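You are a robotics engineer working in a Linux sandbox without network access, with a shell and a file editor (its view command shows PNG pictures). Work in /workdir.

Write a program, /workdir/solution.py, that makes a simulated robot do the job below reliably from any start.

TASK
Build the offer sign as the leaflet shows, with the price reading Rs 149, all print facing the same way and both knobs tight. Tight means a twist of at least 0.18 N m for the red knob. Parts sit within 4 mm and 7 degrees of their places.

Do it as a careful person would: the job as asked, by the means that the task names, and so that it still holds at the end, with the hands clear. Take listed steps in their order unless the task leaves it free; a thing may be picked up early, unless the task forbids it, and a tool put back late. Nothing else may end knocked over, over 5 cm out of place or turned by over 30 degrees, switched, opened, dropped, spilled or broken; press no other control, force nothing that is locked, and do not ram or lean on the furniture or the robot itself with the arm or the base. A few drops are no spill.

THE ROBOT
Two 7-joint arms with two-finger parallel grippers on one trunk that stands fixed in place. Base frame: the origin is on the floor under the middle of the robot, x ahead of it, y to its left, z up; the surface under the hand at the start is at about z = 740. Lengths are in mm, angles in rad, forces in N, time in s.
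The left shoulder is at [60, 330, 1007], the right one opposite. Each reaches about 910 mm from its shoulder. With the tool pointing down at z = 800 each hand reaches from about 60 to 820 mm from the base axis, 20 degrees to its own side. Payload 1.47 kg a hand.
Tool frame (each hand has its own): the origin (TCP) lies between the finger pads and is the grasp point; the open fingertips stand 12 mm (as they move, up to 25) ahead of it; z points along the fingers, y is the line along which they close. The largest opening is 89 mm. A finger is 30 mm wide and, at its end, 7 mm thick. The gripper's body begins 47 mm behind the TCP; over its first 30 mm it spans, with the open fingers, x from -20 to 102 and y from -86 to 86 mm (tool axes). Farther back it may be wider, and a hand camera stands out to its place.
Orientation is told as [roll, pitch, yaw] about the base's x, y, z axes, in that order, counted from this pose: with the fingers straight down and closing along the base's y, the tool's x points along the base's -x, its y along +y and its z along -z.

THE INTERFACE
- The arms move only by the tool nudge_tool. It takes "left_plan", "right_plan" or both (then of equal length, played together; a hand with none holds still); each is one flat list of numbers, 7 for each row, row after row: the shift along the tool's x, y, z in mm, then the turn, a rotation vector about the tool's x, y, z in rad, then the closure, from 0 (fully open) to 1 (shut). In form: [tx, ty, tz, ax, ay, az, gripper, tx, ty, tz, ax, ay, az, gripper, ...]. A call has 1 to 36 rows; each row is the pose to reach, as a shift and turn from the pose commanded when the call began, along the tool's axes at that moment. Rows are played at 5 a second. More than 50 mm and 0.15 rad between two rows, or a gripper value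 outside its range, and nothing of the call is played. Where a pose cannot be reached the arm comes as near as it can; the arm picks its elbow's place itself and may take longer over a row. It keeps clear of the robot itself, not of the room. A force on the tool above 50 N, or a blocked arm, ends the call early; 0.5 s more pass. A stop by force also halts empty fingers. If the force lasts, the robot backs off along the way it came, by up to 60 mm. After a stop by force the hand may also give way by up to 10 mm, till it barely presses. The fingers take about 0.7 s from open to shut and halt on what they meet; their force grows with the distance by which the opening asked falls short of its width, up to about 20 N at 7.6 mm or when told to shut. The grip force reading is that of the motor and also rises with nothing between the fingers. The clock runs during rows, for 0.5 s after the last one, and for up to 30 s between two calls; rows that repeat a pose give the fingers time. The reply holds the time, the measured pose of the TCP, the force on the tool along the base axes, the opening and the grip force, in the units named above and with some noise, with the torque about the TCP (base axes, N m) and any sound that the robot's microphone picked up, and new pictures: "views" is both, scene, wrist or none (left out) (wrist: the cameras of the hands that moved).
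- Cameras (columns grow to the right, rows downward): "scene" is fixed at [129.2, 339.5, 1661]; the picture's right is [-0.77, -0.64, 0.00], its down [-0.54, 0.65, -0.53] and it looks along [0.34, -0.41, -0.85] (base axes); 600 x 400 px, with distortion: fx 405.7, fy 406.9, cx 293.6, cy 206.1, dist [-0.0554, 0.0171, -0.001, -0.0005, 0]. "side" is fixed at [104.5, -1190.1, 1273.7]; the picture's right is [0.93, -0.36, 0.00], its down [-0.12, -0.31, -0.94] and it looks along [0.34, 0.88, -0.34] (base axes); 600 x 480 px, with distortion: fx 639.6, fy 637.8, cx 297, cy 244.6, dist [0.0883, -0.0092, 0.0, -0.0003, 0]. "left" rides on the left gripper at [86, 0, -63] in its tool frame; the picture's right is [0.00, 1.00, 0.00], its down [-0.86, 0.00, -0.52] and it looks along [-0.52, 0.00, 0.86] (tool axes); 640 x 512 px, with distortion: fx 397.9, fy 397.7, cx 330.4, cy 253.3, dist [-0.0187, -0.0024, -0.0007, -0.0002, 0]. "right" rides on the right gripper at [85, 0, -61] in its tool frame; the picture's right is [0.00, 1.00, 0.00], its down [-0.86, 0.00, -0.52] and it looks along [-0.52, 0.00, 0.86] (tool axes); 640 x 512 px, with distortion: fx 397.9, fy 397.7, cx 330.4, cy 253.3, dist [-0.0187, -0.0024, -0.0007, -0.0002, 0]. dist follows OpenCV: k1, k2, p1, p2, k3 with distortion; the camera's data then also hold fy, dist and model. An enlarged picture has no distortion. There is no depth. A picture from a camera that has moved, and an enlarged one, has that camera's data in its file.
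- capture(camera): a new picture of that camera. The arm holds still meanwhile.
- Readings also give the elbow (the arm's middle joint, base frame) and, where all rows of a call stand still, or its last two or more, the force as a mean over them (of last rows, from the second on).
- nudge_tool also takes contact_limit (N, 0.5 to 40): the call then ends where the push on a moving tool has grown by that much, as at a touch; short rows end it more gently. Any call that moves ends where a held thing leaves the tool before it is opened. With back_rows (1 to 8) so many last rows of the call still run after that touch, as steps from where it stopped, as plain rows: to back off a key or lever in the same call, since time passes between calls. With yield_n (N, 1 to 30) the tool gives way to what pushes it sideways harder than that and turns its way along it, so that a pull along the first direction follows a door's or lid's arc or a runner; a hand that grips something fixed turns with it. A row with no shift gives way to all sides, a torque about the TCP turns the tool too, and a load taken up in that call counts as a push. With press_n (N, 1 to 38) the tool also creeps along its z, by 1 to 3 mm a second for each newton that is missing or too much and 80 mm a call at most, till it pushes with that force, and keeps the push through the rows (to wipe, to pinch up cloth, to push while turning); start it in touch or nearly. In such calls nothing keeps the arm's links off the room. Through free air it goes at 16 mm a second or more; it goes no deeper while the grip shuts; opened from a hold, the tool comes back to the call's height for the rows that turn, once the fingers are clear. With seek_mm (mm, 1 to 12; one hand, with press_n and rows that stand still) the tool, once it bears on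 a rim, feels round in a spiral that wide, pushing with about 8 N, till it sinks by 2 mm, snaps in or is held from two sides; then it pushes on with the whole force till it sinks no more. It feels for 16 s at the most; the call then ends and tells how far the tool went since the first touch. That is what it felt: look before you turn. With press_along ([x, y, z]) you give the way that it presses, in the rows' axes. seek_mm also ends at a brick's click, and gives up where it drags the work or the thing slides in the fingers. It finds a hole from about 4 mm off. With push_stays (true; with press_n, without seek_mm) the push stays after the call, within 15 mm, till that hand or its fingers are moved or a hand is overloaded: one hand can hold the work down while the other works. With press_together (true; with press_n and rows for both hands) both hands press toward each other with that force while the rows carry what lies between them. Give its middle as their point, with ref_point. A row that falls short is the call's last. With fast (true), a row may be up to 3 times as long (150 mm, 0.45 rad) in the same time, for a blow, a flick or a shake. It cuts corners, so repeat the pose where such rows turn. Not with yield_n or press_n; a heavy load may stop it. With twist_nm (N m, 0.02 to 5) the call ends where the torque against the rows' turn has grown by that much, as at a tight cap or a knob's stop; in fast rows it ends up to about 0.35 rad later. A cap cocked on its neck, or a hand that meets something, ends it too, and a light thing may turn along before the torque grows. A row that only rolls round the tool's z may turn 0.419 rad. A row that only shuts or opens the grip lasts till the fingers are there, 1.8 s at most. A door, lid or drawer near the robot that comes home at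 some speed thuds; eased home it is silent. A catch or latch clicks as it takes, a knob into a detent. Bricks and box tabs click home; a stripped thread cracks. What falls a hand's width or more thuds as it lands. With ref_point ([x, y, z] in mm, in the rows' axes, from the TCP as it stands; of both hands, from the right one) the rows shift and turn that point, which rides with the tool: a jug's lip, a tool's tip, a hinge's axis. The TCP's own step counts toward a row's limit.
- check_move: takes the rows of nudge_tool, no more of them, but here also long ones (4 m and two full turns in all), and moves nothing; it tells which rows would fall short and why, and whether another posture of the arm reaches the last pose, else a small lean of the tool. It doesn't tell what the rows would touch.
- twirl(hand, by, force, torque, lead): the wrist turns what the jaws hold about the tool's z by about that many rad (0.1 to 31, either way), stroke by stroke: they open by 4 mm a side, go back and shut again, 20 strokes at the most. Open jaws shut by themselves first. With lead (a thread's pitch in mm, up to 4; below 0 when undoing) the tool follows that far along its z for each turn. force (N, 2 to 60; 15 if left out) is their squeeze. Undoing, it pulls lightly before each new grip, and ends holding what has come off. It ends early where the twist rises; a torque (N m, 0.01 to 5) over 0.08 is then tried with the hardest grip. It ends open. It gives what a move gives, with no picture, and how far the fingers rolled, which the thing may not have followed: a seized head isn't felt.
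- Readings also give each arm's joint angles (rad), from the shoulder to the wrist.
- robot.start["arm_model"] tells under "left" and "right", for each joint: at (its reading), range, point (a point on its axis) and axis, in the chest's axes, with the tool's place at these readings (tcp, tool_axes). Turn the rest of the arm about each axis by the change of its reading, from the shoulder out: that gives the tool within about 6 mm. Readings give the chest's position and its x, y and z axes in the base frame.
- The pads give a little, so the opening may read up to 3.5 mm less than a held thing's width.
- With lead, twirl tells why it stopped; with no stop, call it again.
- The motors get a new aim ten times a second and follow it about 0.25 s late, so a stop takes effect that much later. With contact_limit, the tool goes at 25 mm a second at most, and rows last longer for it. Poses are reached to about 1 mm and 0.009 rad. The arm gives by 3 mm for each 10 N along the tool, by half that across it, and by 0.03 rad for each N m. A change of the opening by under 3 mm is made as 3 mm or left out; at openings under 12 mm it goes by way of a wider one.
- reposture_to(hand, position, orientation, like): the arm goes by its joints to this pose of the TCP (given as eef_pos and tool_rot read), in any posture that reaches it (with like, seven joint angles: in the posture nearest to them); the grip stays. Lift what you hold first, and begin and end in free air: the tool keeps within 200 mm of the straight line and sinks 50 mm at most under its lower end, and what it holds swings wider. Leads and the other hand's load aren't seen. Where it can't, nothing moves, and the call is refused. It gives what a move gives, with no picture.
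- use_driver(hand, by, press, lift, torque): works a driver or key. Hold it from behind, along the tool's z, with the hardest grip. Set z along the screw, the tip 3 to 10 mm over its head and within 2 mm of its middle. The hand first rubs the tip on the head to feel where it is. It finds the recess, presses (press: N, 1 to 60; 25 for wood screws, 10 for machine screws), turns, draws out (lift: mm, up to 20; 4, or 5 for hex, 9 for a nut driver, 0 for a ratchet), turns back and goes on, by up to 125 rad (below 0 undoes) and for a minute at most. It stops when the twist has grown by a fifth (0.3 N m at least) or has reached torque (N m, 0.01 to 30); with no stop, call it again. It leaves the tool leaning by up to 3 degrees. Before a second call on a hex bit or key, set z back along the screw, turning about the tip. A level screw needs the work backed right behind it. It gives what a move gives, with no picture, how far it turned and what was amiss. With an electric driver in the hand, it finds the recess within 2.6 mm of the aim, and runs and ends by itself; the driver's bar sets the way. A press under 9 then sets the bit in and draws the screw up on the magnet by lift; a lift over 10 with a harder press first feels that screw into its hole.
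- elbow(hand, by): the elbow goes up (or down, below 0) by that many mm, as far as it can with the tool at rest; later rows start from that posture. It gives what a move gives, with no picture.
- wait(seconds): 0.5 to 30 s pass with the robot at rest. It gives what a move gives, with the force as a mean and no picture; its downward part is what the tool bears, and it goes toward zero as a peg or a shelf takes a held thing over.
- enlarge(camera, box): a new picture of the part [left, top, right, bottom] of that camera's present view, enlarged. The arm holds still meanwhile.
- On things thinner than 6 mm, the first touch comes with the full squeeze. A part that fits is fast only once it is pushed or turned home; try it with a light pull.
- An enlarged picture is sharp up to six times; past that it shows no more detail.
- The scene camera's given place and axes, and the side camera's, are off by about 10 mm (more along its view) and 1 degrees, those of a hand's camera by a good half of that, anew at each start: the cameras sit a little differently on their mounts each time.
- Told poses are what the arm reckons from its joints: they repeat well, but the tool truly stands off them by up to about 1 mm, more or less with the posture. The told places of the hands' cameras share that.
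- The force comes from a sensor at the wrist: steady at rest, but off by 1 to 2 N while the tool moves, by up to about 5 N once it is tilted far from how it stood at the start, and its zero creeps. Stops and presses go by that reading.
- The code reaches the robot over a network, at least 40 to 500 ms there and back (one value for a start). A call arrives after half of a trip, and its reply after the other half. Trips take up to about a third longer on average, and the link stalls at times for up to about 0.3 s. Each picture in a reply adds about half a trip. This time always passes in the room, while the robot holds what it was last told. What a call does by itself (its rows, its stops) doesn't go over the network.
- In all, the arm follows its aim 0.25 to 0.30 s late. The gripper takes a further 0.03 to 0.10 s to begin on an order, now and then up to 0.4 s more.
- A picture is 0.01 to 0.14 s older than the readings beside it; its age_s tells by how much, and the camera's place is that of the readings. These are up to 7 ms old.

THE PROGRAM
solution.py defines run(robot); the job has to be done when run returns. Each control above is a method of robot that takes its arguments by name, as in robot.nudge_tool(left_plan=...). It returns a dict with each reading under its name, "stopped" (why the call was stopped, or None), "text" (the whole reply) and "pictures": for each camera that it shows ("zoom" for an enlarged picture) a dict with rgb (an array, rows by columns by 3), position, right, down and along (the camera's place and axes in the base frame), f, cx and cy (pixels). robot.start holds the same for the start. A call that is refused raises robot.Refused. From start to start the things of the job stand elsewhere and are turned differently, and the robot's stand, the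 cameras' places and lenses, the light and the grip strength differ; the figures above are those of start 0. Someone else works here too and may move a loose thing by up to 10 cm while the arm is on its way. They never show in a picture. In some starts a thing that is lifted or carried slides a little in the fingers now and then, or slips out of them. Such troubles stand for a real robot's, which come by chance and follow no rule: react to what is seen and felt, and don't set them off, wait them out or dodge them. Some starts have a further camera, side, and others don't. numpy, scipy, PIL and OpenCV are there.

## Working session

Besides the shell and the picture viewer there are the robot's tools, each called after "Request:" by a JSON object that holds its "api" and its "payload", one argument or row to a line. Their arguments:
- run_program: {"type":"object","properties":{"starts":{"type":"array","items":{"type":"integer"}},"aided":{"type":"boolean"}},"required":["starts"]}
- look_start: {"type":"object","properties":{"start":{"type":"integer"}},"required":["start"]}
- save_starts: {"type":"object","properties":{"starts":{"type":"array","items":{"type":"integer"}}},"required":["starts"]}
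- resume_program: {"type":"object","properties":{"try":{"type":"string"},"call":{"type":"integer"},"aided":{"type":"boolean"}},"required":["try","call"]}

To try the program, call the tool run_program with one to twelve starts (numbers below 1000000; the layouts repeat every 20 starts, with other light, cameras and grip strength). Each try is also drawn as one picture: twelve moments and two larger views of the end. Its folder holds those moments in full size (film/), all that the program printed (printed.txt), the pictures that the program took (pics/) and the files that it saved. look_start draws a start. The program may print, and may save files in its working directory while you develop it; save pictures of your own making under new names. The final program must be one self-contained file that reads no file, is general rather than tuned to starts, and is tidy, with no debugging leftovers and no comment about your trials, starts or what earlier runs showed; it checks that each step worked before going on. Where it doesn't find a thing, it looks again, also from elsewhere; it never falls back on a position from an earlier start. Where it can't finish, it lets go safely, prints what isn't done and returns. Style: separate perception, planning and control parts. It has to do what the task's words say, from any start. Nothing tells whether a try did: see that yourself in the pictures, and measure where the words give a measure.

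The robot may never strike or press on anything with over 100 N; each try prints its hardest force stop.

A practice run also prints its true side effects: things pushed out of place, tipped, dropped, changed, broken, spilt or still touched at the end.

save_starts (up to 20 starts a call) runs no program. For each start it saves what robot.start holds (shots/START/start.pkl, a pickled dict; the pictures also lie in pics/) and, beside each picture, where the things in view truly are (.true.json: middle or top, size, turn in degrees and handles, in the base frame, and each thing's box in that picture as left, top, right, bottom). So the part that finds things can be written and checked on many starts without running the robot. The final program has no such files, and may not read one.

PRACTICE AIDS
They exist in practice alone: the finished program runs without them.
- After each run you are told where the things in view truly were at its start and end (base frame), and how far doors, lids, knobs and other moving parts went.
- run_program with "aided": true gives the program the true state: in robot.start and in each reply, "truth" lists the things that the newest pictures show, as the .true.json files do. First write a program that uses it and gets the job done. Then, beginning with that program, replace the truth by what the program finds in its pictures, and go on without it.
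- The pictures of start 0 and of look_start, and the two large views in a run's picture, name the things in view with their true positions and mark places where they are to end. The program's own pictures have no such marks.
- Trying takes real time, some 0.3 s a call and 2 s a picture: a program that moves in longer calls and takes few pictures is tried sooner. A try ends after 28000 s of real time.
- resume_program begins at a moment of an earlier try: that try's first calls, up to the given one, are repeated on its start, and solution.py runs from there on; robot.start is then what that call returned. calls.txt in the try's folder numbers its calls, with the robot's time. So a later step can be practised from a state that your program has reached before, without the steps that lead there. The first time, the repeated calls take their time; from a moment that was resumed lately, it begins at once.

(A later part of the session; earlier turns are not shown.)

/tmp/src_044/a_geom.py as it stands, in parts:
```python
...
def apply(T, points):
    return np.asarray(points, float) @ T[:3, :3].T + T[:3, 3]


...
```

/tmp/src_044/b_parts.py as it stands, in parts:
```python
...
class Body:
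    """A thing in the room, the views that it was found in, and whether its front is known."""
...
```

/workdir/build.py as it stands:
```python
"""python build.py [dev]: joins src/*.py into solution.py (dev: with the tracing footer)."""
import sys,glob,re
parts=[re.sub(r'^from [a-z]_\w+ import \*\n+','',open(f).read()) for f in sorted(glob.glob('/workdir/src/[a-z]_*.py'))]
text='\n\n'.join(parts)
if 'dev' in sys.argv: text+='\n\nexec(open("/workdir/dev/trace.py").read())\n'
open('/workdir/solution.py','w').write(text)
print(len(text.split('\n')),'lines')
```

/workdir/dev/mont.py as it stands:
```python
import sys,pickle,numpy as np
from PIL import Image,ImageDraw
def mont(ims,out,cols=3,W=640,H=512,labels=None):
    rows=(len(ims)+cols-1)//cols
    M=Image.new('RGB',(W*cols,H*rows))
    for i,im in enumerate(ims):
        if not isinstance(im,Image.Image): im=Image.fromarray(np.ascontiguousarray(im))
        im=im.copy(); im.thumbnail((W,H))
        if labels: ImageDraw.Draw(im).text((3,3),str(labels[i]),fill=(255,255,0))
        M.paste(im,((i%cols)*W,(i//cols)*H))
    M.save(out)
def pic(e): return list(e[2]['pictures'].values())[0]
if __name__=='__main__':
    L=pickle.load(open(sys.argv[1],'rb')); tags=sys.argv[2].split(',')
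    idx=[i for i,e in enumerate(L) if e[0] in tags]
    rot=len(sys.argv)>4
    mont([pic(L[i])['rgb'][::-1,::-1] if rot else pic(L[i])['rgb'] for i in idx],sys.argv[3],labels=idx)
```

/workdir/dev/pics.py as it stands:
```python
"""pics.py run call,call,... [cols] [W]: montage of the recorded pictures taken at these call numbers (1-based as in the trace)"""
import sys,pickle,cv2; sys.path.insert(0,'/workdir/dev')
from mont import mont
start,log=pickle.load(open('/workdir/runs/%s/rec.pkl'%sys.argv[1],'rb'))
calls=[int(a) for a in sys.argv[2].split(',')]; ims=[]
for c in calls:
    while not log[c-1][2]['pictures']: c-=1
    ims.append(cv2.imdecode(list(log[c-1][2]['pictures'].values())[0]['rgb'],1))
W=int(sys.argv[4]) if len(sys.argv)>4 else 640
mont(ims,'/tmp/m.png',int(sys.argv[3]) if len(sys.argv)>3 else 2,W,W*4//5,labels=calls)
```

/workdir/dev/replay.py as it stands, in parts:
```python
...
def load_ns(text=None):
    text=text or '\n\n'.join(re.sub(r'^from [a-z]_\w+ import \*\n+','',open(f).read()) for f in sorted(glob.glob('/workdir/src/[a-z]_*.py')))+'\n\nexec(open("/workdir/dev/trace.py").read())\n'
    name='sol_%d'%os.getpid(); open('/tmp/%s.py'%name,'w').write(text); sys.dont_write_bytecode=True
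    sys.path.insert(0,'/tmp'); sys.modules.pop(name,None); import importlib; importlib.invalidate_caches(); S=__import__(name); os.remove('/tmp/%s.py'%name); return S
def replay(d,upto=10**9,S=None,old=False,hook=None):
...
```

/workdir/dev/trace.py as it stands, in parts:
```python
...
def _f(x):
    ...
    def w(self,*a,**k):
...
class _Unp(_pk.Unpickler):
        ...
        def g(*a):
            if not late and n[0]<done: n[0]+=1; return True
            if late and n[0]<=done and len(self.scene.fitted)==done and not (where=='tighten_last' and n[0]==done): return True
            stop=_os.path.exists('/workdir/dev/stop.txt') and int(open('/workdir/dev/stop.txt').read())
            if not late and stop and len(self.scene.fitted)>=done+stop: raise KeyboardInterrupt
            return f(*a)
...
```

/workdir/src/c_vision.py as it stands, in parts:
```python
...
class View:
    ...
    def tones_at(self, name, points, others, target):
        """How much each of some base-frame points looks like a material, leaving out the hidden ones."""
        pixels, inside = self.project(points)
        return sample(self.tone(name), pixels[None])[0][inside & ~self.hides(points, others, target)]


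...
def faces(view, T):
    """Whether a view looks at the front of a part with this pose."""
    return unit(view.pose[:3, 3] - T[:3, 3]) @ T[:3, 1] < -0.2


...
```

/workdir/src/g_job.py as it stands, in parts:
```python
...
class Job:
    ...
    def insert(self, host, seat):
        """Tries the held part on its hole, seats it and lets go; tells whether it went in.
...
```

```bash
cd /workdir; rm dev/stop.txt; echo "post,top rail" > dev/inject.txt; OMP_NUM_THREADS=1 timeout 500 python - <<'EOF' 2>&1 | tail -8 | cut -c1-200
import sys; sys.path.insert(0,'/workdir/dev')
from replay import *
S=replay('051_start240',90)
print('\n'.join(l[:150] for l in S._TR[-8:]))
EOF
python build.py dev
```

```text
  170 #69 p14   lose post@[512.4, 31.8, 930.1] y-163 l0
  170 #69 p14    search [512.4, 31.81, 930.11] post
  184 #76 p16     = take_stock price rail@[536.5, 315.1, 761.5] y10 l2 s0.92 | top rail@[436.1, 251.8, 768.1] y2 l0 s0.78 | poster@[572.3, -312.4, 780
  184 #76 p16  pick post@[512.2, 30.4, 829.1] y25 l0 G([0, 0, 125] a[0.0, 0.0, -1.0] w12)
  190 #79 p17   follow post s0.86 c1.00 [0.92 0.88 0.  ] [119 135   0] d [-0.   0.   0.1] [ 0. -0.  0.]
  190 #79 p17   follow post s0.00 c1.00 [0.] [0] d [ 0. -0.  0.] [ 0. -0. -0.]
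  190 #79 p17   lose post@[512.2, 30.4, 829.1] y25 l0
  190 #79 p17    search [512.17, 30.38, 829.07] post
2490 lines
```

Request:
{"api": "run_program", "payload": {
  "starts": [244,245,246,247,248,249,250,251,252,253,254,255]
}}

```text
start 244: the program ran to its end; ended at 1452 s after 788 calls; force stops 0; side effects: none; picture: runs/055_start244/film.png
truly, at the start (base frame, mm): sign foot middle [610.0, -8.0, 757.0], turned 174.0 degrees; sign post middle [508.0, 265.0, 824.0], turned -91.0 degrees; sign post middle [578.0, 264.0, 824.0], turned -91.0 degrees; red price rail middle [543.0, 396.0, 763.0], turned 176.0 degrees; rupee price block middle [517.0, -221.0, 781.0], turned -86.0 degrees; one price block middle [587.0, -142.0, 781.0], turned -86.0 degrees; four price block middle [596.0, -286.0, 781.0], turned -86.0 degrees; nine price block middle [512.0, -147.0, 781.0], turned -86.0 degrees; black top rail middle [553.0, 469.0, 753.0], turned -5.0 degrees; offer poster middle [664.0, -209.0, 781.0], turned -86.0 degrees; red knob middle [458.0, -182.0, 754.0], turned 94.0 degrees; red knob middle [463.0, -262.0, 754.0], turned 94.0 degrees; seven price block middle [522.0, -293.0, 781.0], turned -86.0 degrees; five price block middle [592.0, -214.0, 781.0], turned -86.0 degrees; price block tray middle [557.0, -216.0, 752.0], turned -86.0 degrees; sign frame tray middle [579.0, 338.0, 754.0], turned -91.0 degrees
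truly, at the end (base frame, mm): sign foot middle [546.0, 2.0, 757.0], turned 175.0 degrees; sign post middle [646.0, -8.0, 830.0], turned -9.0 degrees; sign post middle [447.0, 11.0, 830.0], turned 171.0 degrees; red price rail middle [546.0, 2.0, 815.0], turned 174.0 degrees; rupee price block middle [605.0, -4.0, 846.0], turned 176.0 degrees; one price block middle [564.0, 0.0, 846.0], turned 176.0 degrees; four price block middle [527.0, 3.0, 846.0], turned 176.0 degrees; nine price block middle [485.0, 7.0, 846.0], turned 176.0 degrees; black top rail middle [546.0, 1.0, 900.0], turned -5.0 degrees; offer poster middle [545.0, 1.0, 932.0], turned 175.0 degrees; red knob middle [646.0, -8.0, 905.0], turned 57.0 degrees; red knob middle [447.0, 11.0, 905.0], turned 60.0 degrees; seven price block middle [522.0, -293.0, 781.0], turned -87.0 degrees; sign frame tray middle [579.0, 339.0, 754.0], turned -91.0 degrees
inject ['post', 'top rail']
181s DROP post@[611.6, 129.8, 877.6] y-48 l0
184s insert !! the post has slipped out
599s DROP top rail@[551.7, 470.0, 969.3] y175 l0
602s insert !! the top rail has slipped out
The sign is built.
sim 1452s cpu 97s calls 788

start 245: the program ran to its end; ended at 1413 s after 774 calls; force stops 0; side effects: none; picture: runs/055_start245/film.png
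truly, at the start (base frame, mm): sign foot middle [416.0, -34.0, 757.0], turned 86.0 degrees; sign post middle [363.0, 196.0, 824.0], turned -103.0 degrees; sign post middle [431.0, 181.0, 824.0], turned -103.0 degrees; red price rail middle [508.0, 295.0, 763.0], turned 168.0 degrees; rupee price block middle [451.0, -309.0, 781.0], turned -96.0 degrees; one price block middle [534.0, -243.0, 781.0], turned -96.0 degrees; four price block middle [495.0, -484.0, 750.0], turned 158.0 degrees; nine price block middle [459.0, -235.0, 781.0], turned -96.0 degrees; black top rail middle [447.0, 249.0, 768.0], turned -13.0 degrees; offer poster middle [599.0, -323.0, 781.0], turned -96.0 degrees; red knob middle [399.0, -260.0, 754.0], turned 84.0 degrees; red knob middle [390.0, -339.0, 754.0], turned 84.0 degrees; five price block middle [526.0, -315.0, 781.0], turned -96.0 degrees; seven price block middle [443.0, -381.0, 781.0], turned -96.0 degrees; price block tray middle [491.0, -311.0, 752.0], turned -96.0 degrees; sign frame tray middle [448.0, 254.0, 754.0], turned -103.0 degrees
truly, at the end (base frame, mm): sign foot middle [416.0, -34.0, 757.0], turned 86.0 degrees; sign post middle [423.0, 66.0, 830.0], turned -98.0 degrees; sign post middle [409.0, -134.0, 830.0], turned 173.0 degrees; red price rail middle [415.0, -34.0, 815.0], turned 86.0 degrees; rupee price block middle [411.0, -93.0, 846.0], turned 88.0 degrees; one price block middle [414.0, -52.0, 846.0], turned 88.0 degrees; four price block middle [417.0, -14.0, 846.0], turned 89.0 degrees; nine price block middle [420.0, 28.0, 846.0], turned 89.0 degrees; black top rail middle [415.0, -34.0, 900.0], turned -94.0 degrees; offer poster middle [415.0, -34.0, 932.0], turned 87.0 degrees; red knob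 middle [423.0, 66.0, 905.0], turned 149.0 degrees; red knob middle [409.0, -134.0, 905.0], turned 149.0 degrees; seven price block middle [444.0, -381.0, 781.0], turned -96.0 degrees; five price block middle [527.0, -315.0, 781.0], turned -96.0 degrees; price block tray middle [492.0, -311.0, 752.0], turned -96.0 degrees; sign frame tray middle [449.0, 254.0, 754.0], turned -103.0 degrees
inject ['post', 'top rail']
153s DROP post@[408.7, -133.7, 857.5] y-93 l0
156s insert !! the post has slipped out
601s DROP top rail@[443.7, 219.5, 968.2] y158 l0
603s insert !! the top rail has slipped out
The sign is built.
sim 1412s cpu 98s calls 774

start 246: the program ran to its end; ended at 1674 s after 803 calls; force stops 0; side effects: none; picture: runs/055_start246/film.png
truly, at the start (base frame, mm): sign foot middle [674.0, -15.0, 757.0], turned 175.0 degrees; sign post middle [605.0, 220.0, 824.0], turned -92.0 degrees; sign post middle [675.0, 217.0, 824.0], turned -92.0 degrees; red price rail middle [660.0, 383.0, 762.0], turned -171.0 degrees; rupee price block middle [614.0, -256.0, 781.0], turned -96.0 degrees; one price block middle [696.0, -188.0, 781.0], turned -96.0 degrees; four price block middle [746.0, -425.0, 750.0], turned 141.0 degrees; nine price block middle [622.0, -181.0, 781.0], turned -96.0 degrees; black top rail middle [523.0, 189.0, 758.0], turned 104.0 degrees; offer poster middle [761.0, -267.0, 781.0], turned -96.0 degrees; red knob middle [562.0, -207.0, 754.0], turned 84.0 degrees; red knob middle [554.0, -287.0, 754.0], turned 84.0 degrees; seven price block middle [607.0, -327.0, 781.0], turned -96.0 degrees; five price block middle [689.0, -260.0, 781.0], turned -96.0 degrees; sign frame tray middle [678.0, 292.0, 754.0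], turned -92.0 degrees; price block tray middle [654.0, -257.0, 752.0], turned -96.0 degrees
truly, at the end (base frame, mm): sign foot middle [601.0, -53.0, 757.0], turned -166.0 degrees; sign post middle [698.0, -28.0, 830.0], turned -169.0 degrees; sign post middle [504.0, -78.0, 830.0], turned -80.0 degrees; red price rail middle [601.0, -53.0, 815.0], turned -166.0 degrees; rupee price block middle [659.0, -38.0, 846.0], turned -163.0 degrees; one price block middle [619.0, -48.0, 846.0], turned -164.0 degrees; four price block middle [583.0, -57.0, 846.0], turned -164.0 degrees; nine price block middle [542.0, -68.0, 846.0], turned -163.0 degrees; black top rail middle [602.0, -53.0, 900.0], turned 14.0 degrees; offer poster middle [603.0, -53.0, 932.0], turned -165.0 degrees; red knob middle [504.0, -78.0, 905.0], turned 76.0 degrees; red knob middle [698.0, -28.0, 905.0], turned 109.0 degrees; seven price block middle [605.0, -327.0, 781.0], turned -96.0 degrees
inject ['post', 'top rail']
315s DROP post@[641.8, 113.9, 874.3] y-32 l3
318s insert !! the post has slipped out
The sign is built.
sim 1674s cpu 88s calls 803

start 247: the program ran to its end; ended at 1692 s after 955 calls; force stops 0; side effects: none; picture: runs/055_start247/film.png
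truly, at the start (base frame, mm): sign foot middle [593.0, -29.0, 757.0], turned -13.0 degrees; sign post middle [478.0, 223.0, 824.0], turned -94.0 degrees; sign post middle [548.0, 219.0, 824.0], turned -94.0 degrees; red price rail middle [550.0, 414.0, 754.0], turned 176.0 degrees; rupee price block middle [536.0, -265.0, 781.0], turned -100.0 degrees; one price block middle [623.0, -204.0, 781.0], turned -100.0 degrees; four price block middle [598.0, -346.0, 781.0], turned -100.0 degrees; nine price block middle [549.0, -191.0, 781.0], turned -100.0 degrees; black top rail middle [553.0, 288.0, 768.0], turned -4.0 degrees; offer poster middle [682.0, -288.0, 781.0], turned -100.0 degrees; red knob middle [488.0, -213.0, 754.0], turned 80.0 degrees; red knob middle [474.0, -292.0, 754.0], turned 80.0 degrees; seven price block middle [524.0, -336.0, 781.0], turned -100.0 degrees; five price block middle [611.0, -275.0, 781.0], turned -100.0 degrees; price block tray middle [576.0, -269.0, 752.0], turned -100.0 degrees; sign frame tray middle [553.0, 293.0, 754.0], turned -94.0 degrees
truly, at the end (base frame, mm): sign foot middle [541.0, -1.0, 757.0], turned -2.0 degrees; sign post middle [641.0, -4.0, 830.0], turned -96.0 degrees; sign post middle [441.0, 2.0, 830.0], turned -95.0 degrees; red price rail middle [541.0, -1.0, 815.0], turned -2.0 degrees; rupee price block middle [482.0, 1.0, 846.0], turned 0.0 degrees; one price block middle [522.0, 0.0, 846.0], turned 0.0 degrees; four price block middle [561.0, -1.0, 846.0], turned 1.0 degrees; nine price block middle [603.0, -2.0, 846.0], turned 0.0 degrees; black top rail middle [541.0, -1.0, 900.0], turned -1.0 degrees; offer poster middle [542.0, -1.0, 932.0], turned -1.0 degrees; red knob middle [641.0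, -4.0, 905.0], turned 23.0 degrees; red knob middle [441.0, 2.0, 905.0], turned 64.0 degrees; seven price block middle [548.0, -345.0, 781.0], turned -98.0 degrees; sign frame tray middle [553.0, 293.0, 754.0], turned -94.0 degrees
inject ['post', 'top rail']
189s DROP post@[440.8, 2.4, 861.1] y-1 l0
192s insert !! the post has slipped out
623s DROP top rail@[547.4, 180.2, 969.0] y176 l0
626s insert !! the top rail has slipped out
1089s pick !! the fingers didn't close on the knob
1105s pick !! the fingers met something at the knob
1129s pick !! the knob doesn't come free
1148s pick !! the knob doesn't come free
1174s pick !! the knob doesn't come free
1194s pick !! the knob doesn't come free
1237s pick !! the fingers didn't close on the knob
1607s pick !! the poster doesn't come free
The sign is built.
sim 1692s cpu 126s calls 955

start 248: the program ran to its end; ended at 1722 s after 755 calls; force stops 0; side effects: none; picture: runs/055_start248/film.png
truly, at the start (base frame, mm): sign foot middle [533.0, 43.0, 757.0], turned -17.0 degrees; sign post middle [445.0, 270.0, 824.0], turned -90.0 degrees; sign post middle [515.0, 270.0, 824.0], turned -90.0 degrees; red price rail middle [451.0, 425.0, 763.0], turned -155.0 degrees; rupee price block middle [477.0, -211.0, 781.0], turned -87.0 degrees; one price block middle [549.0, -133.0, 781.0], turned -87.0 degrees; four price block middle [612.0, -335.0, 773.0], turned -18.0 degrees; nine price block middle [474.0, -137.0, 781.0], turned -87.0 degrees; black top rail middle [515.0, 340.0, 768.0], turned 0.0 degrees; offer poster middle [624.0, -202.0, 781.0], turned -87.0 degrees; red knob middle [418.0, -171.0, 754.0], turned 93.0 degrees; red knob middle [422.0, -251.0, 754.0], turned 93.0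 degrees; seven price block middle [480.0, -283.0, 781.0], turned -87.0 degrees; five price block middle [552.0, -205.0, 781.0], turned -87.0 degrees; price block tray middle [517.0, -207.0, 752.0], turned -87.0 degrees; sign frame tray middle [515.0, 345.0, 754.0], turned -90.0 degrees
truly, at the end (base frame, mm): sign foot middle [449.0, 71.0, 757.0], turned -17.0 degrees; sign post middle [353.0, 100.0, 830.0], turned -110.0 degrees; sign post middle [545.0, 41.0, 830.0], turned -111.0 degrees; red price rail middle [449.0, 71.0, 815.0], turned -17.0 degrees; rupee price block middle [392.0, 88.0, 846.0], turned -15.0 degrees; one price block middle [431.0, 76.0, 846.0], turned -15.0 degrees; four price block middle [468.0, 65.0, 846.0], turned -15.0 degrees; nine price block middle [508.0, 52.0, 846.0], turned -15.0 degrees; black top rail middle [449.0, 71.0, 900.0], turned -17.0 degrees; offer poster middle [450.0, 70.0, 932.0], turned -17.0 degrees; red knob middle [353.0, 100.0, 905.0], turned 47.0 degrees; red knob middle [545.0, 41.0, 905.0], turned 46.0 degrees; seven price block middle [479.0, -283.0, 781.0], turned -87.0 degrees; sign frame tray middle [515.0, 345.0, 754.0], turned -90.0 degrees
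inject ['post', 'top rail']
225s DROP post@[387.6, 135.6, 891.0] y-14 l0
229s insert !! the post has slipped out
823s DROP top rail@[449.2, 70.4, 927.4] y-17 l0
827s insert !! the top rail has slipped out
The sign is built.
sim 1721s cpu 91s calls 755

start 249: the program ran to its end; ended at 1546 s after 757 calls; force stops 0; side effects: none; picture: runs/055_start249/film.png
truly, at the start (base frame, mm): sign foot middle [486.0, -98.0, 757.0], turned 155.0 degrees; sign post middle [462.0, 116.0, 824.0], turned -79.0 degrees; sign post middle [530.0, 129.0, 824.0], turned -79.0 degrees; red price rail middle [518.0, 257.0, 763.0], turned 7.0 degrees; rupee price block middle [470.0, -368.0, 781.0], turned -94.0 degrees; one price block middle [551.0, -299.0, 781.0], turned -94.0 degrees; four price block middle [540.0, -443.0, 781.0], turned -94.0 degrees; nine price block middle [476.0, -294.0, 781.0], turned -94.0 degrees; black top rail middle [517.0, 198.0, 768.0], turned 11.0 degrees; offer poster middle [617.0, -377.0, 781.0], turned -94.0 degrees; red knob middle [417.0, -321.0, 754.0], turned 86.0 degrees; red knob middle [410.0, -401.0, 754.0], turned 86.0 degrees; seven price block middle [465.0, -440.0, 781.0], turned -94.0 degrees; five price block middle [545.0, -371.0, 781.0], turned -94.0 degrees; price block tray middle [510.0, -369.0, 752.0], turned -94.0 degrees; sign frame tray middle [516.0, 203.0, 754.0], turned -79.0 degrees
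truly, at the end (base frame, mm): sign foot middle [475.0, -69.0, 757.0], turned 172.0 degrees; sign post middle [574.0, -84.0, 830.0], turned -102.0 degrees; sign post middle [376.0, -55.0, 830.0], turned -102.0 degrees; red price rail middle [474.0, -69.0, 815.0], turned 172.0 degrees; rupee price block middle [533.0, -78.0, 846.0], turned 169.0 degrees; one price block middle [492.0, -71.0, 846.0], turned 172.0 degrees; four price block middle [455.0, -66.0, 846.0], turned 172.0 degrees; nine price block middle [413.0, -60.0, 846.0], turned 171.0 degrees; black top rail middle [475.0, -70.0, 900.0], turned -8.0 degrees; offer poster middle [474.0, -70.0, 932.0], turned 172.0 degrees; red knob middle [376.0, -55.0, 905.0], turned 48.0 degrees; red knob middle [574.0, -84.0, 905.0], turned 55.0 degrees; seven price block middle [465.0, -440.0, 781.0], turned -94.0 degrees; five price block middle [545.0, -371.0, 781.0], turned -94.0 degrees; price block tray middle [511.0, -369.0, 752.0], turned -94.0 degrees
inject ['post', 'top rail']
222s DROP post@[574.9, -85.4, 839.0] y-8 l0
225s insert !! the post has slipped out
747s DROP top rail@[475.4, -69.4, 926.3] y-8 l0
750s insert !! the top rail has slipped out
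The sign is built.
sim 1546s cpu 109s calls 757

start 250: the program ran to its end; ended at 1668 s after 899 calls; force stops 0; side effects: none; picture: runs/055_start250/film.png
truly, at the start (base frame, mm): sign foot middle [509.0, -53.0, 757.0], turned 33.0 degrees; sign post middle [386.0, 163.0, 824.0], turned -90.0 degrees; sign post middle [456.0, 162.0, 824.0], turned -90.0 degrees; red price rail middle [443.0, 344.0, 761.0], turned -3.0 degrees; rupee price block middle [443.0, -311.0, 781.0], turned -91.0 degrees; one price block middle [520.0, -238.0, 781.0], turned -91.0 degrees; four price block middle [552.0, -473.0, 750.0], turned -163.0 degrees; nine price block middle [445.0, -236.0, 781.0], turned -91.0 degrees; black top rail middle [427.0, 258.0, 768.0], turned 179.0 degrees; offer poster middle [590.0, -311.0, 781.0], turned -91.0 degrees; red knob middle [387.0, -267.0, 754.0], turned 89.0 degrees; red knob middle [385.0, -347.0, 754.0], turned 89.0 degrees; sign frame tray middle [457.0, 237.0, 754.0], turned -90.0 degrees; five price block middle [518.0, -310.0, 781.0], turned -91.0 degrees; seven price block middle [442.0, -383.0, 781.0], turned -91.0 degrees; price block tray middle [483.0, -309.0, 752.0], turned -91.0 degrees
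truly, at the end (base frame, mm): sign foot middle [509.0, -53.0, 757.0], turned 33.0 degrees; sign post middle [593.0, 1.0, 830.0], turned 119.0 degrees; sign post middle [425.0, -107.0, 830.0], turned -60.0 degrees; red price rail middle [509.0, -53.0, 815.0], turned 33.0 degrees; rupee price block middle [460.0, -85.0, 846.0], turned 35.0 degrees; one price block middle [494.0, -63.0, 846.0], turned 35.0 degrees; four price block middle [526.0, -42.0, 846.0], turned 35.0 degrees; nine price block middle [561.0, -19.0, 846.0], turned 36.0 degrees; black top rail middle [508.0, -52.0, 900.0], turned -147.0 degrees; offer poster middle [508.0, -53.0, 932.0], turned -147.0 degrees; red knob middle [426.0, -107.0, 905.0], turned 86.0 degrees; red knob middle [593.0, 1.0, 905.0], turned 93.0 degrees; seven price block middle [441.0, -383.0, 781.0], turned -91.0 degrees; five price block middle [518.0, -310.0, 781.0], turned -91.0 degrees; price block tray middle [483.0, -309.0, 752.0], turned -91.0 degrees; sign frame tray middle [456.0, 223.0, 754.0], turned -91.0 degrees
inject ['post', 'top rail']
158s DROP post@[426.8, -107.6, 861.6] y32 l0
161s insert !! the post has slipped out
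323s pick !! the price rail has moved
746s DROP top rail@[458.6, 133.4, 968.7] y11 l0
748s insert !! the top rail has slipped out
1660s inspect !! the sign lacks the poster
Stopped, as the sign lacks the poster. Not done: check the sign.
sim 1668s cpu 121s calls 899

start 251: the program ran to its end; ended at 1499 s after 827 calls; force stops 0; side effects: none; picture: runs/055_start251/film.png
truly, at the start (base frame, mm): sign foot middle [532.0, 83.0, 757.0], turned -16.0 degrees; sign post middle [426.0, 347.0, 824.0], turned -106.0 degrees; sign post middle [493.0, 328.0, 824.0], turned -106.0 degrees; red price rail middle [583.0, 475.0, 763.0], turned -178.0 degrees; rupee price block middle [491.0, -157.0, 781.0], turned -97.0 degrees; one price block middle [575.0, -92.0, 781.0], turned -97.0 degrees; four price block middle [557.0, -234.0, 781.0], turned -97.0 degrees; nine price block middle [501.0, -82.0, 781.0], turned -97.0 degrees; black top rail middle [512.0, 395.0, 768.0], turned -16.0 degrees; offer poster middle [638.0, -172.0, 781.0], turned -97.0 degrees; red knob middle [440.0, -107.0, 754.0], turned 83.0 degrees; red knob middle [430.0, -186.0, 754.0], turned 83.0 degrees; sign frame tray middle [513.0, 400.0, 754.0], turned -106.0 degrees; seven price block middle [482.0, -228.0, 781.0], turned -97.0 degrees; five price block middle [566.0, -163.0, 781.0], turned -97.0 degrees; price block tray middle [531.0, -159.0, 752.0], turned -97.0 degrees
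truly, at the end (base frame, mm): sign foot middle [514.0, 79.0, 757.0], turned -22.0 degrees; sign post middle [607.0, 42.0, 830.0], turned -116.0 degrees; sign post middle [421.0, 117.0, 830.0], turned -115.0 degrees; red price rail middle [514.0, 79.0, 815.0], turned -22.0 degrees; rupee price block middle [459.0, 101.0, 846.0], turned -20.0 degrees; one price block middle [497.0, 86.0, 846.0], turned -20.0 degrees; four price block middle [532.0, 72.0, 846.0], turned -20.0 degrees; nine price block middle [571.0, 56.0, 846.0], turned -20.0 degrees; black top rail middle [514.0, 79.0, 900.0], turned -22.0 degrees; offer poster middle [514.0, 79.0, 932.0], turned -21.0 degrees; red knob middle [607.0, 42.0, 905.0], turned 35.0 degrees; red knob middle [421.0, 117.0, 905.0], turned 40.0 degrees; sign frame tray middle [513.0, 400.0, 754.0], turned -106.0 degrees; seven price block middle [482.0, -228.0, 781.0], turned -97.0 degrees
inject ['post', 'top rail']
198s DROP post@[420.4, 116.1, 861.4] y-21 l0
202s insert !! the post has slipped out
653s DROP top rail@[511.0, 395.2, 968.8] y164 l0
655s insert !! the top rail has slipped out
The sign is built.
sim 1499s cpu 101s calls 826

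start 252: the program ran to its end; ended at 1530 s after 834 calls; force stops 0; side effects: none; picture: runs/055_start252/film.png
truly, at the start (base frame, mm): sign foot middle [576.0, -115.0, 757.0], turned 166.0 degrees; sign post middle [504.0, 113.0, 824.0], turned -89.0 degrees; sign post middle [574.0, 114.0, 824.0], turned -89.0 degrees; red price rail middle [513.0, 283.0, 762.0], turned -14.0 degrees; rupee price block middle [546.0, -389.0, 781.0], turned -103.0 degrees; one price block middle [636.0, -333.0, 781.0], turned -103.0 degrees; four price block middle [604.0, -473.0, 781.0], turned -103.0 degrees; nine price block middle [563.0, -316.0, 781.0], turned -103.0 degrees; black top rail middle [654.0, 99.0, 764.0], turned -98.0 degrees; offer poster middle [690.0, -419.0, 781.0], turned -103.0 degrees; red knob middle [500.0, -335.0, 754.0], turned 77.0 degrees; red knob middle [482.0, -413.0, 754.0], turned 77.0 degrees; seven price block middle [530.0, -460.0, 781.0], turned -103.0 degrees; five price block middle [620.0, -403.0, 781.0], turned -103.0 degrees; price block tray middle [586.0, -395.0, 752.0], turned -103.0 degrees; sign frame tray middle [572.0, 189.0, 754.0], turned -89.0 degrees
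truly, at the end (base frame, mm): sign foot middle [526.0, -74.0, 757.0], turned -154.0 degrees; sign post middle [615.0, -31.0, 830.0], turned 23.0 degrees; sign post middle [436.0, -119.0, 830.0], turned -158.0 degrees; red price rail middle [526.0, -75.0, 815.0], turned -154.0 degrees; rupee price block middle [579.0, -49.0, 846.0], turned -153.0 degrees; one price block middle [543.0, -67.0, 846.0], turned -152.0 degrees; four price block middle [509.0, -84.0, 846.0], turned -153.0 degrees; nine price block middle [470.0, -102.0, 846.0], turned -153.0 degrees; black top rail middle [526.0, -76.0, 900.0], turned 26.0 degrees; offer poster middle [526.0, -76.0, 932.0], turned -153.0 degrees; red knob middle [616.0, -31.0, 905.0], turned 89.0 degrees; red knob middle [436.0, -119.0, 905.0], turned 81.0 degrees; seven price block middle [529.0, -458.0, 781.0], turned -103.0 degrees; five price block middle [619.0, -403.0, 781.0], turned -104.0 degrees; price block tray middle [585.0, -395.0, 752.0], turned -104.0 degrees
inject ['post', 'top rail']
217s DROP post@[615.9, -31.2, 847.2] y-63 l0
220s insert !! the post has slipped out
636s take_anyhow !! the top rail can't be grasped
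693s insert !! there is no clear way for the left hand
699s DROP top rail@[652.8, 98.9, 970.1] y81 l1
701s insert !! the top rail has slipped out
The sign is built.
sim 1530s cpu 112s calls 834

start 253: the program ran to its end; ended at 2102 s after 1146 calls; force stops 0; side effects: none; picture: runs/055_start253/film.png
truly, at the start (base frame, mm): sign foot middle [494.0, -35.0, 757.0], turned -120.0 degrees; sign post middle [445.0, 178.0, 824.0], turned -95.0 degrees; sign post middle [514.0, 173.0, 824.0], turned -95.0 degrees; red price rail middle [568.0, 304.0, 763.0], turned 2.0 degrees; rupee price block middle [489.0, -303.0, 781.0], turned -91.0 degrees; one price block middle [566.0, -230.0, 781.0], turned -91.0 degrees; four price block middle [628.0, -437.0, 773.0], turned 172.0 degrees; nine price block middle [491.0, -228.0, 781.0], turned -91.0 degrees; black top rail middle [616.0, 223.0, 767.0], turned -177.0 degrees; offer poster middle [636.0, -303.0, 781.0], turned -91.0 degrees; red knob middle [433.0, -259.0, 754.0], turned 89.0 degrees; red knob middle [432.0, -339.0, 754.0], turned 89.0 degrees; sign frame tray middle [521.0, 247.0, 754.0], turned -95.0 degrees; seven price block middle [488.0, -375.0, 781.0], turned -91.0 degrees; five price block middle [564.0, -302.0, 781.0], turned -91.0 degrees; price block tray middle [529.0, -301.0, 752.0], turned -91.0 degrees
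truly, at the end (base frame, mm): sign foot middle [494.0, -35.0, 757.0], turned -120.0 degrees; sign post middle [444.0, -122.0, 830.0], turned -124.0 degrees; sign post middle [545.0, 51.0, 830.0], turned 57.0 degrees; red price rail middle [494.0, -35.0, 815.0], turned -120.0 degrees; rupee price block middle [524.0, 16.0, 846.0], turned -122.0 degrees; one price block middle [504.0, -19.0, 846.0], turned -118.0 degrees; four price block middle [484.0, -53.0, 846.0], turned -119.0 degrees; nine price block middle [463.0, -89.0, 846.0], turned -119.0 degrees; black top rail middle [495.0, -35.0, 900.0], turned -120.0 degrees; offer poster middle [496.0, -35.0, 932.0], turned -120.0 degrees; red knob middle [545.0, 51.0, 905.0], turned 126.0 degrees; red knob middle [444.0, -122.0, 905.0], turned 123.0 degrees; seven price block middle [487.0, -375.0, 781.0], turned -91.0 degrees; five price block middle [564.0, -302.0, 781.0], turned -91.0 degrees; price block tray middle [528.0, -301.0, 752.0], turned -91.0 degrees; sign frame tray middle [520.0, 248.0, 754.0], turned -95.0 degrees
inject ['post', 'top rail']
154s DROP post@[502.0, 105.2, 881.7] y-71 l0
157s insert !! the post has slipped out
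620s DROP top rail@[516.0, 13.4, 968.9] y-97 l0
624s insert !! the top rail has slipped out
812s take_anyhow !! the 1 can't be grasped
944s pick !! the 1 has moved
1296s pick !! the fingers didn't close on the top rail
The sign is built.
sim 2102s cpu 204s calls 1146

start 254: the program ran to its end; ended at 1730 s after 821 calls; force stops 0; side effects: none; picture: runs/055_start254/film.png
truly, at the start (base frame, mm): sign foot middle [654.0, 37.0, 757.0], turned -92.0 degrees; sign post middle [545.0, 220.0, 824.0], turned -90.0 degrees; sign post middle [615.0, 220.0, 824.0], turned -90.0 degrees; red price rail middle [609.0, 418.0, 758.0], turned 149.0 degrees; rupee price block middle [572.0, -271.0, 781.0], turned -95.0 degrees; one price block middle [654.0, -203.0, 781.0], turned -95.0 degrees; four price block middle [640.0, -347.0, 781.0], turned -95.0 degrees; nine price block middle [579.0, -196.0, 781.0], turned -95.0 degrees; black top rail middle [700.0, 291.0, 767.0], turned -165.0 degrees; offer poster middle [719.0, -282.0, 781.0], turned -95.0 degrees; red knob middle [520.0, -222.0, 754.0], turned 85.0 degrees; red knob middle [512.0, -302.0, 754.0], turned 85.0 degrees; seven price block middle [565.0, -342.0, 781.0], turned -95.0 degrees; five price block middle [647.0, -275.0, 781.0], turned -95.0 degrees; price block tray middle [612.0, -272.0, 752.0], turned -95.0 degrees; sign frame tray middle [615.0, 295.0, 754.0], turned -90.0 degrees
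truly, at the end (base frame, mm): sign foot middle [511.0, 28.0, 757.0], turned -109.0 degrees; sign post middle [544.0, 123.0, 830.0], turned 67.0 degrees; sign post middle [478.0, -66.0, 830.0], turned -114.0 degrees; red price rail middle [511.0, 28.0, 815.0], turned -109.0 degrees; rupee price block middle [531.0, 84.0, 846.0], turned -107.0 degrees; one price block middle [518.0, 46.0, 846.0], turned -107.0 degrees; four price block middle [505.0, 10.0, 846.0], turned -106.0 degrees; nine price block middle [491.0, -30.0, 846.0], turned -108.0 degrees; black top rail middle [512.0, 29.0, 900.0], turned 71.0 degrees; offer poster middle [512.0, 28.0, 932.0], turned -109.0 degrees; red knob middle [478.0, -66.0, 905.0], turned 125.0 degrees; red knob middle [544.0, 123.0, 905.0], turned 130.0 degrees; seven price block middle [565.0, -342.0, 781.0], turned -95.0 degrees
inject ['post', 'top rail']
306s DROP post@[600.6, 199.1, 866.8] y66 l0
310s insert !! the post has slipped out
802s DROP top rail@[701.8, 291.8, 926.6] y15 l2
806s insert !! the top rail has slipped out
The sign is built.
sim 1730s cpu 92s calls 821

start 255: the program ran to its end; ended at 1398 s after 769 calls; force stops 0; side effects: none; picture: runs/055_start255/film.png
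truly, at the start (base frame, mm): sign foot middle [589.0, 67.0, 757.0], turned 3.0 degrees; sign post middle [553.0, 300.0, 824.0], turned -101.0 degrees; sign post middle [621.0, 287.0, 824.0], turned -101.0 degrees; red price rail middle [648.0, 425.0, 763.0], turned -11.0 degrees; rupee price block middle [593.0, -227.0, 781.0], turned -99.0 degrees; one price block middle [680.0, -165.0, 781.0], turned -99.0 degrees; four price block middle [696.0, -314.0, 766.0], turned -99.0 degrees; nine price block middle [606.0, -153.0, 781.0], turned -99.0 degrees; black top rail middle [635.0, 356.0, 768.0], turned -11.0 degrees; offer poster middle [741.0, -248.0, 781.0], turned -99.0 degrees; red knob middle [544.0, -175.0, 754.0], turned 81.0 degrees; red knob middle [531.0, -254.0, 754.0], turned 81.0 degrees; seven price block middle [581.0, -298.0, 781.0], turned -99.0 degrees; five price block middle [668.0, -236.0, 781.0], turned -99.0 degrees; price block tray middle [633.0, -230.0, 752.0], turned -99.0 degrees; sign frame tray middle [635.0, 361.0, 754.0], turned -101.0 degrees
truly, at the end (base frame, mm): sign foot middle [545.0, 32.0, 757.0], turned -47.0 degrees; sign post middle [614.0, -42.0, 830.0], turned -141.0 degrees; sign post middle [477.0, 105.0, 830.0], turned -141.0 degrees; red price rail middle [546.0, 32.0, 815.0], turned -47.0 degrees; rupee price block middle [505.0, 75.0, 846.0], turned -45.0 degrees; one price block middle [533.0, 45.0, 846.0], turned -45.0 degrees; four price block middle [559.0, 18.0, 846.0], turned -45.0 degrees; nine price block middle [588.0, -13.0, 846.0], turned -44.0 degrees; black top rail middle [546.0, 33.0, 900.0], turned -47.0 degrees; offer poster middle [546.0, 32.0, 932.0], turned -47.0 degrees; red knob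 middle [614.0, -42.0, 905.0], turned -164.0 degrees; red knob middle [477.0, 105.0, 905.0], turned 18.0 degrees; seven price block middle [581.0, -300.0, 781.0], turned -99.0 degrees
inject ['post', 'top rail']
184s DROP post@[477.0, 104.2, 899.4] y-46 l0
186s insert !! the post has slipped out
719s DROP top rail@[545.2, 31.1, 968.4] y132 l0
722s insert !! the top rail has slipped out
The sign is built.
sim 1398s cpu 103s calls 769
```

```bash
cd /workdir; grep -n "take_stock" runs/055_start250/trace.txt | sed -E 's/^([0-9]+: *[0-9]+ #[0-9]+).*(poster@[^|]*).*/\1 \2/' | cut -c1-120; awk '/install poster/{f=1} f' runs/055_start250/trace.txt | grep -v "park\|unwind\|is_lacking" | sed -E 's/ +/ /g' | cut -c1-170 | head -60
```

```text
10:   95 #48 poster@[591.8, -312.0, 778.6] y88 l0 s0.79 
81:  323 #167 poster@[591.8, -312.0, 778.6] y88 l0 s0.79 
251:  766 #418 poster@[591.8, -312.0, 778.6] y88 l0 s0.79 
 1562 #829 p105 install poster top rail [0,0,10]
 1562 #829 p105 pick poster@[591.8, -312.0, 778.6] y88 l0 G([0, 0, 73] a[0.0, 0.0, -1.0] w1)
 1578 #839 p108 follow poster s0.00 c0.00 [0.81 0.81 0.82] [125 168 198] d [0.6 0.2 2.6] [-1.2 0.1 -0.1]
 1585 #842 p108 = wrench [0.0, -0.1, 0.0, 0.0, -0.01, 0.01] at [592.0, -311.5, 819.3] w24.4
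 1586 #843 p108 = set_fingers 0 -> 0.8 23.7N
 1589 #845 p108 = wrench [0.0, -0.1, -0.3, 0.0, -0.02, 0.01] at [592.2, -311.3, 837.1] w0.8
 1591 #848 p109 insert top rail@[509.0, -52.4, 900.6] y32 l0 [0.0, 0.0, 10.0]
 1596 #851 p110 follow foot s0.95 c1.00 [1.] [187] d [1.1 0. 0.1] [ 0. -0. -0.1]
 1596 #851 p110 follow top rail s0.84 c1.00 [0.88] [200] d [0.2 0.8 0. ] [ 0.1 -0. 0.2]
 1601 #855 p111 follow foot s0.95 c1.00 [1.] [188] d [ 0.5 -0.4 0.1] [ 0. -0. -0.]
 1601 #855 p111 follow top rail s0.80 c1.00 [0.84] [199] d [-0.3 0.2 0. ] [ 0.1 -0. 0. ]
 1604 #857 p111 = wrench [-0.1, -0.3, -0.1, 0.03, -0.03, 0.01] at [510.4, -51.8, 992.3] w0.8
 1606 #859 p111 = wrench [0.2, -0.5, -0.3, 0.01, 0.0, 0.0] at [510.6, -51.9, 981.6] w0.8
 1608 #860 p111 >> nudge_tool {'contact_limit': 8} stopped in row 3 (right hand): the force on the tool changed by as much as was asked; the commanded pose now lies on th
 1609 #861 p111 square_up [509.87, -50.97, 897.69]
 1614 #864 p111 >> nudge_tool {'contact_limit': 6} stopped in row 11 (right hand): the force on the tool changed by as much as was asked; the commanded pose now lies on t
 1616 #867 p112 follow foot s0.94 c1.00 [1.] [167] d [-0.6 1. 0.1] [-0. 0. 0.1]
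 1616 #867 p112 follow top rail s0.78 c1.00 [0.81] [222] d [ 0.3 -0.4 0. ] [-0. -0. -0.]
 1619 #869 p112 = wrench [0.0, -0.2, -0.1, 0.01, -0.01, 0.01] at [508.4, -50.1, 1001.5] w0.8
 1622 #871 p112 = wrench [0.0, -0.1, 6.8, -0.03, 0.11, 0.01] at [509.1, -50.0, 995.8] w0.8
 1623 #872 p112 square_up [509.31, -50.7, 897.69]
 1629 #875 p112 >> nudge_tool {'contact_limit': 6} stopped in row 15 (right hand): the force on the tool changed by as much as was asked; the commanded pose now lies on t
 1631 #878 p113 follow foot s0.95 c1.00 [1.] [185] d [-0.5 -0.6 0.2] [ 0. 0. -0.1]
 1631 #878 p113 follow top rail s0.76 c1.00 [0.8] [225] d [0.1 0.1 0. ] [-0. -0. 0.]
 1634 #880 p113 = wrench [0.2, -0.4, 0.0, 0.04, 0.02, 0.01] at [510.6, -53.6, 1001.6] w0.8
 1636 #882 p113 = wrench [0.0, -0.1, -0.1, 0.04, 0.02, -0.01] at [510.6, -53.5, 991.2] w0.8
 1639 #884 p113 = set_fingers 24 -> 24.1 0.0N
 1639 #884 p113 confirm poster@[509.6, -51.8, 932.7] y32 l1
 1646 #890 p115 follow foot s0.94 c1.00 [0.98 0.95] [188 137] d [-0.3 0.2 0.1] [0. 0. 0.1]
 1646 #890 p115 follow poster s0.84 c1.00 [0.84 0.89] [198 158] d [-0.6 0.6 -0.7] [ 0.1 0.1 -0. ]
 1646 #890 p115 inspect
 1660 #897 p117 follow foot s0.79 c1.00 [0.97 0.7 ] [131 164] d [-1.1 -1.1 -0. ] [ 0. -0. -0.]
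 1660 #897 p117 gone? post@[424.7, -107.1, 829.5] y32 l0 False s0.49 c1.00 [52. 54.]
 1660 #897 p117 gone? post@[592.6, 1.5, 829.5] y32 l0 False s0.70 c1.00 [37. 35.]
 1660 #897 p117 gone? price rail@[509.2, -53.6, 814.7] y32 l0 False s0.82 c1.00 [146. 141.]
 1660 #897 p117 gone? top rail@[508.6, -52.8, 900.7] y33 l1 False s0.68 c1.00 [179. 171.]
 1660 #897 p117 gone? knob@[426.1, -108.7, 905.0] y33 l0 False s0.59 c1.00 [52. 52.]
 1660 #897 p117 gone? knob@[592.8, 0.5, 905.0] y32 l0 False s0.63 c1.00 [48. 46.]
 1660 #897 p117 gone? poster@[508.9, -53.3, 932.7] y33 l1 True s0.00 c0.00 [132.]
 1660 #897 p117 !! Unfinished the sign lacks the poster
```

```bash
cd /workdir; cat > /tmp/d4.py <<'EOF'
import sys; sys.path.insert(0,'/workdir/dev')
from replay import *
def hook(S):
    bg=S.best_guess; ft=S.fit; on=[0]
    def fit(b,v,*a,**k):
        r=ft(b,v,*a,**k)
        if on[0]: print('    fit',S._f(S.Body(b.kind,r.pose)),'s%.2f c%.2f e%.0f'%(r.support,r.colour,r.evidence),np.round(r.shares,2),[int(S.faces(w,r.pose)) for w in v],[round(float(np.mean([0,*w.tones_at('yellow',S.apply(r.pose,b.shape.marks[1]),a[1],b)])),2) for w in v])
        return r
    def best_guess(g,v,o,t):
        on[0]=g[0].kind=='poster'; r=bg(g,v,o,t)
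        if on[0]: print('guess',S._f(g[0]),'->',r and S._f(r)+' s%.2f'%r.support)
        on[0]=0; return r
    S.fit=fit; S.best_guess=best_guess
S=replay(sys.argv[1],48,hook=hook)
EOF
OMP_NUM_THREADS=1 python /tmp/d4.py 055_start250 2>&1 | cut -c1-190 | head -40; python dev/pics.py 055_start250 832,835,839,897 2 480
```

```text
    fit poster@[591.7, -311.6, 778.7] y88 l0 s0.79 c1.00 e102 [0.83 0.83 0.92 0.38] [0, 0, 0, 0] [0.92, 0.64, 0.94, 0.83]
    fit poster@[590.8, -311.8, 777.8] y-91 l1 s0.81 c1.00 e124 [0.86 0.75 0.95 0.62] [1, 1, 1, 1] [0.88, 0.44, 0.94, 0.83]
    fit poster@[591.3, -312.0, 777.5] y-91 l1 s0.80 c1.00 e121 [0.79 0.78 0.95 0.64] [1, 1, 1, 1] [0.91, 0.51, 0.94, 0.83]
    fit poster@[591.8, -312.0, 778.6] y88 l0 s0.79 c1.00 e104 [0.81 0.78 0.92 0.65] [0, 0, 0, 0] [0.93, 0.62, 0.94, 0.83]
    fit poster@[592.3, -312.6, 778.2] y88 l0 s0.81 c1.00 e109 [0.88 0.74 0.89 0.85] [0, 0, 0, 0] [0.87, 0.68, 0.94, 0.83]
    fit poster@[592.5, -312.9, 778.1] y88 l0 s0.81 c1.00 e120 [0.87 0.76 0.9  0.88] [0, 0, 0, 0] [0.84, 0.69, 0.93, 0.83]
    fit poster@[591.7, -311.8, 778.6] y88 l0 s0.80 c1.00 e107 [0.83 0.78 0.93 0.66] [0, 0, 0, 0] [0.92, 0.62, 0.94, 0.83]
    fit poster@[591.5, -348.9, 777.7] y88 l1 s0.59 c1.00 e46 [0.52 0.72 0.58 0.49] [0, 0, 0, 0] [0.64, 0.5, 0.71, 0.5]
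    fit poster@[592.9, -273.9, 778.9] y88 l1 s0.59 c1.00 e52 [0.77 0.57 0.65 0.23] [0, 0, 0, 0] [0.66, 0.49, 0.71, 0.5]
guess poster@[590.0, -310.0, 780.0] y89 l0 -> poster@[591.8, -312.0, 778.6] y88 l0 s0.79
```

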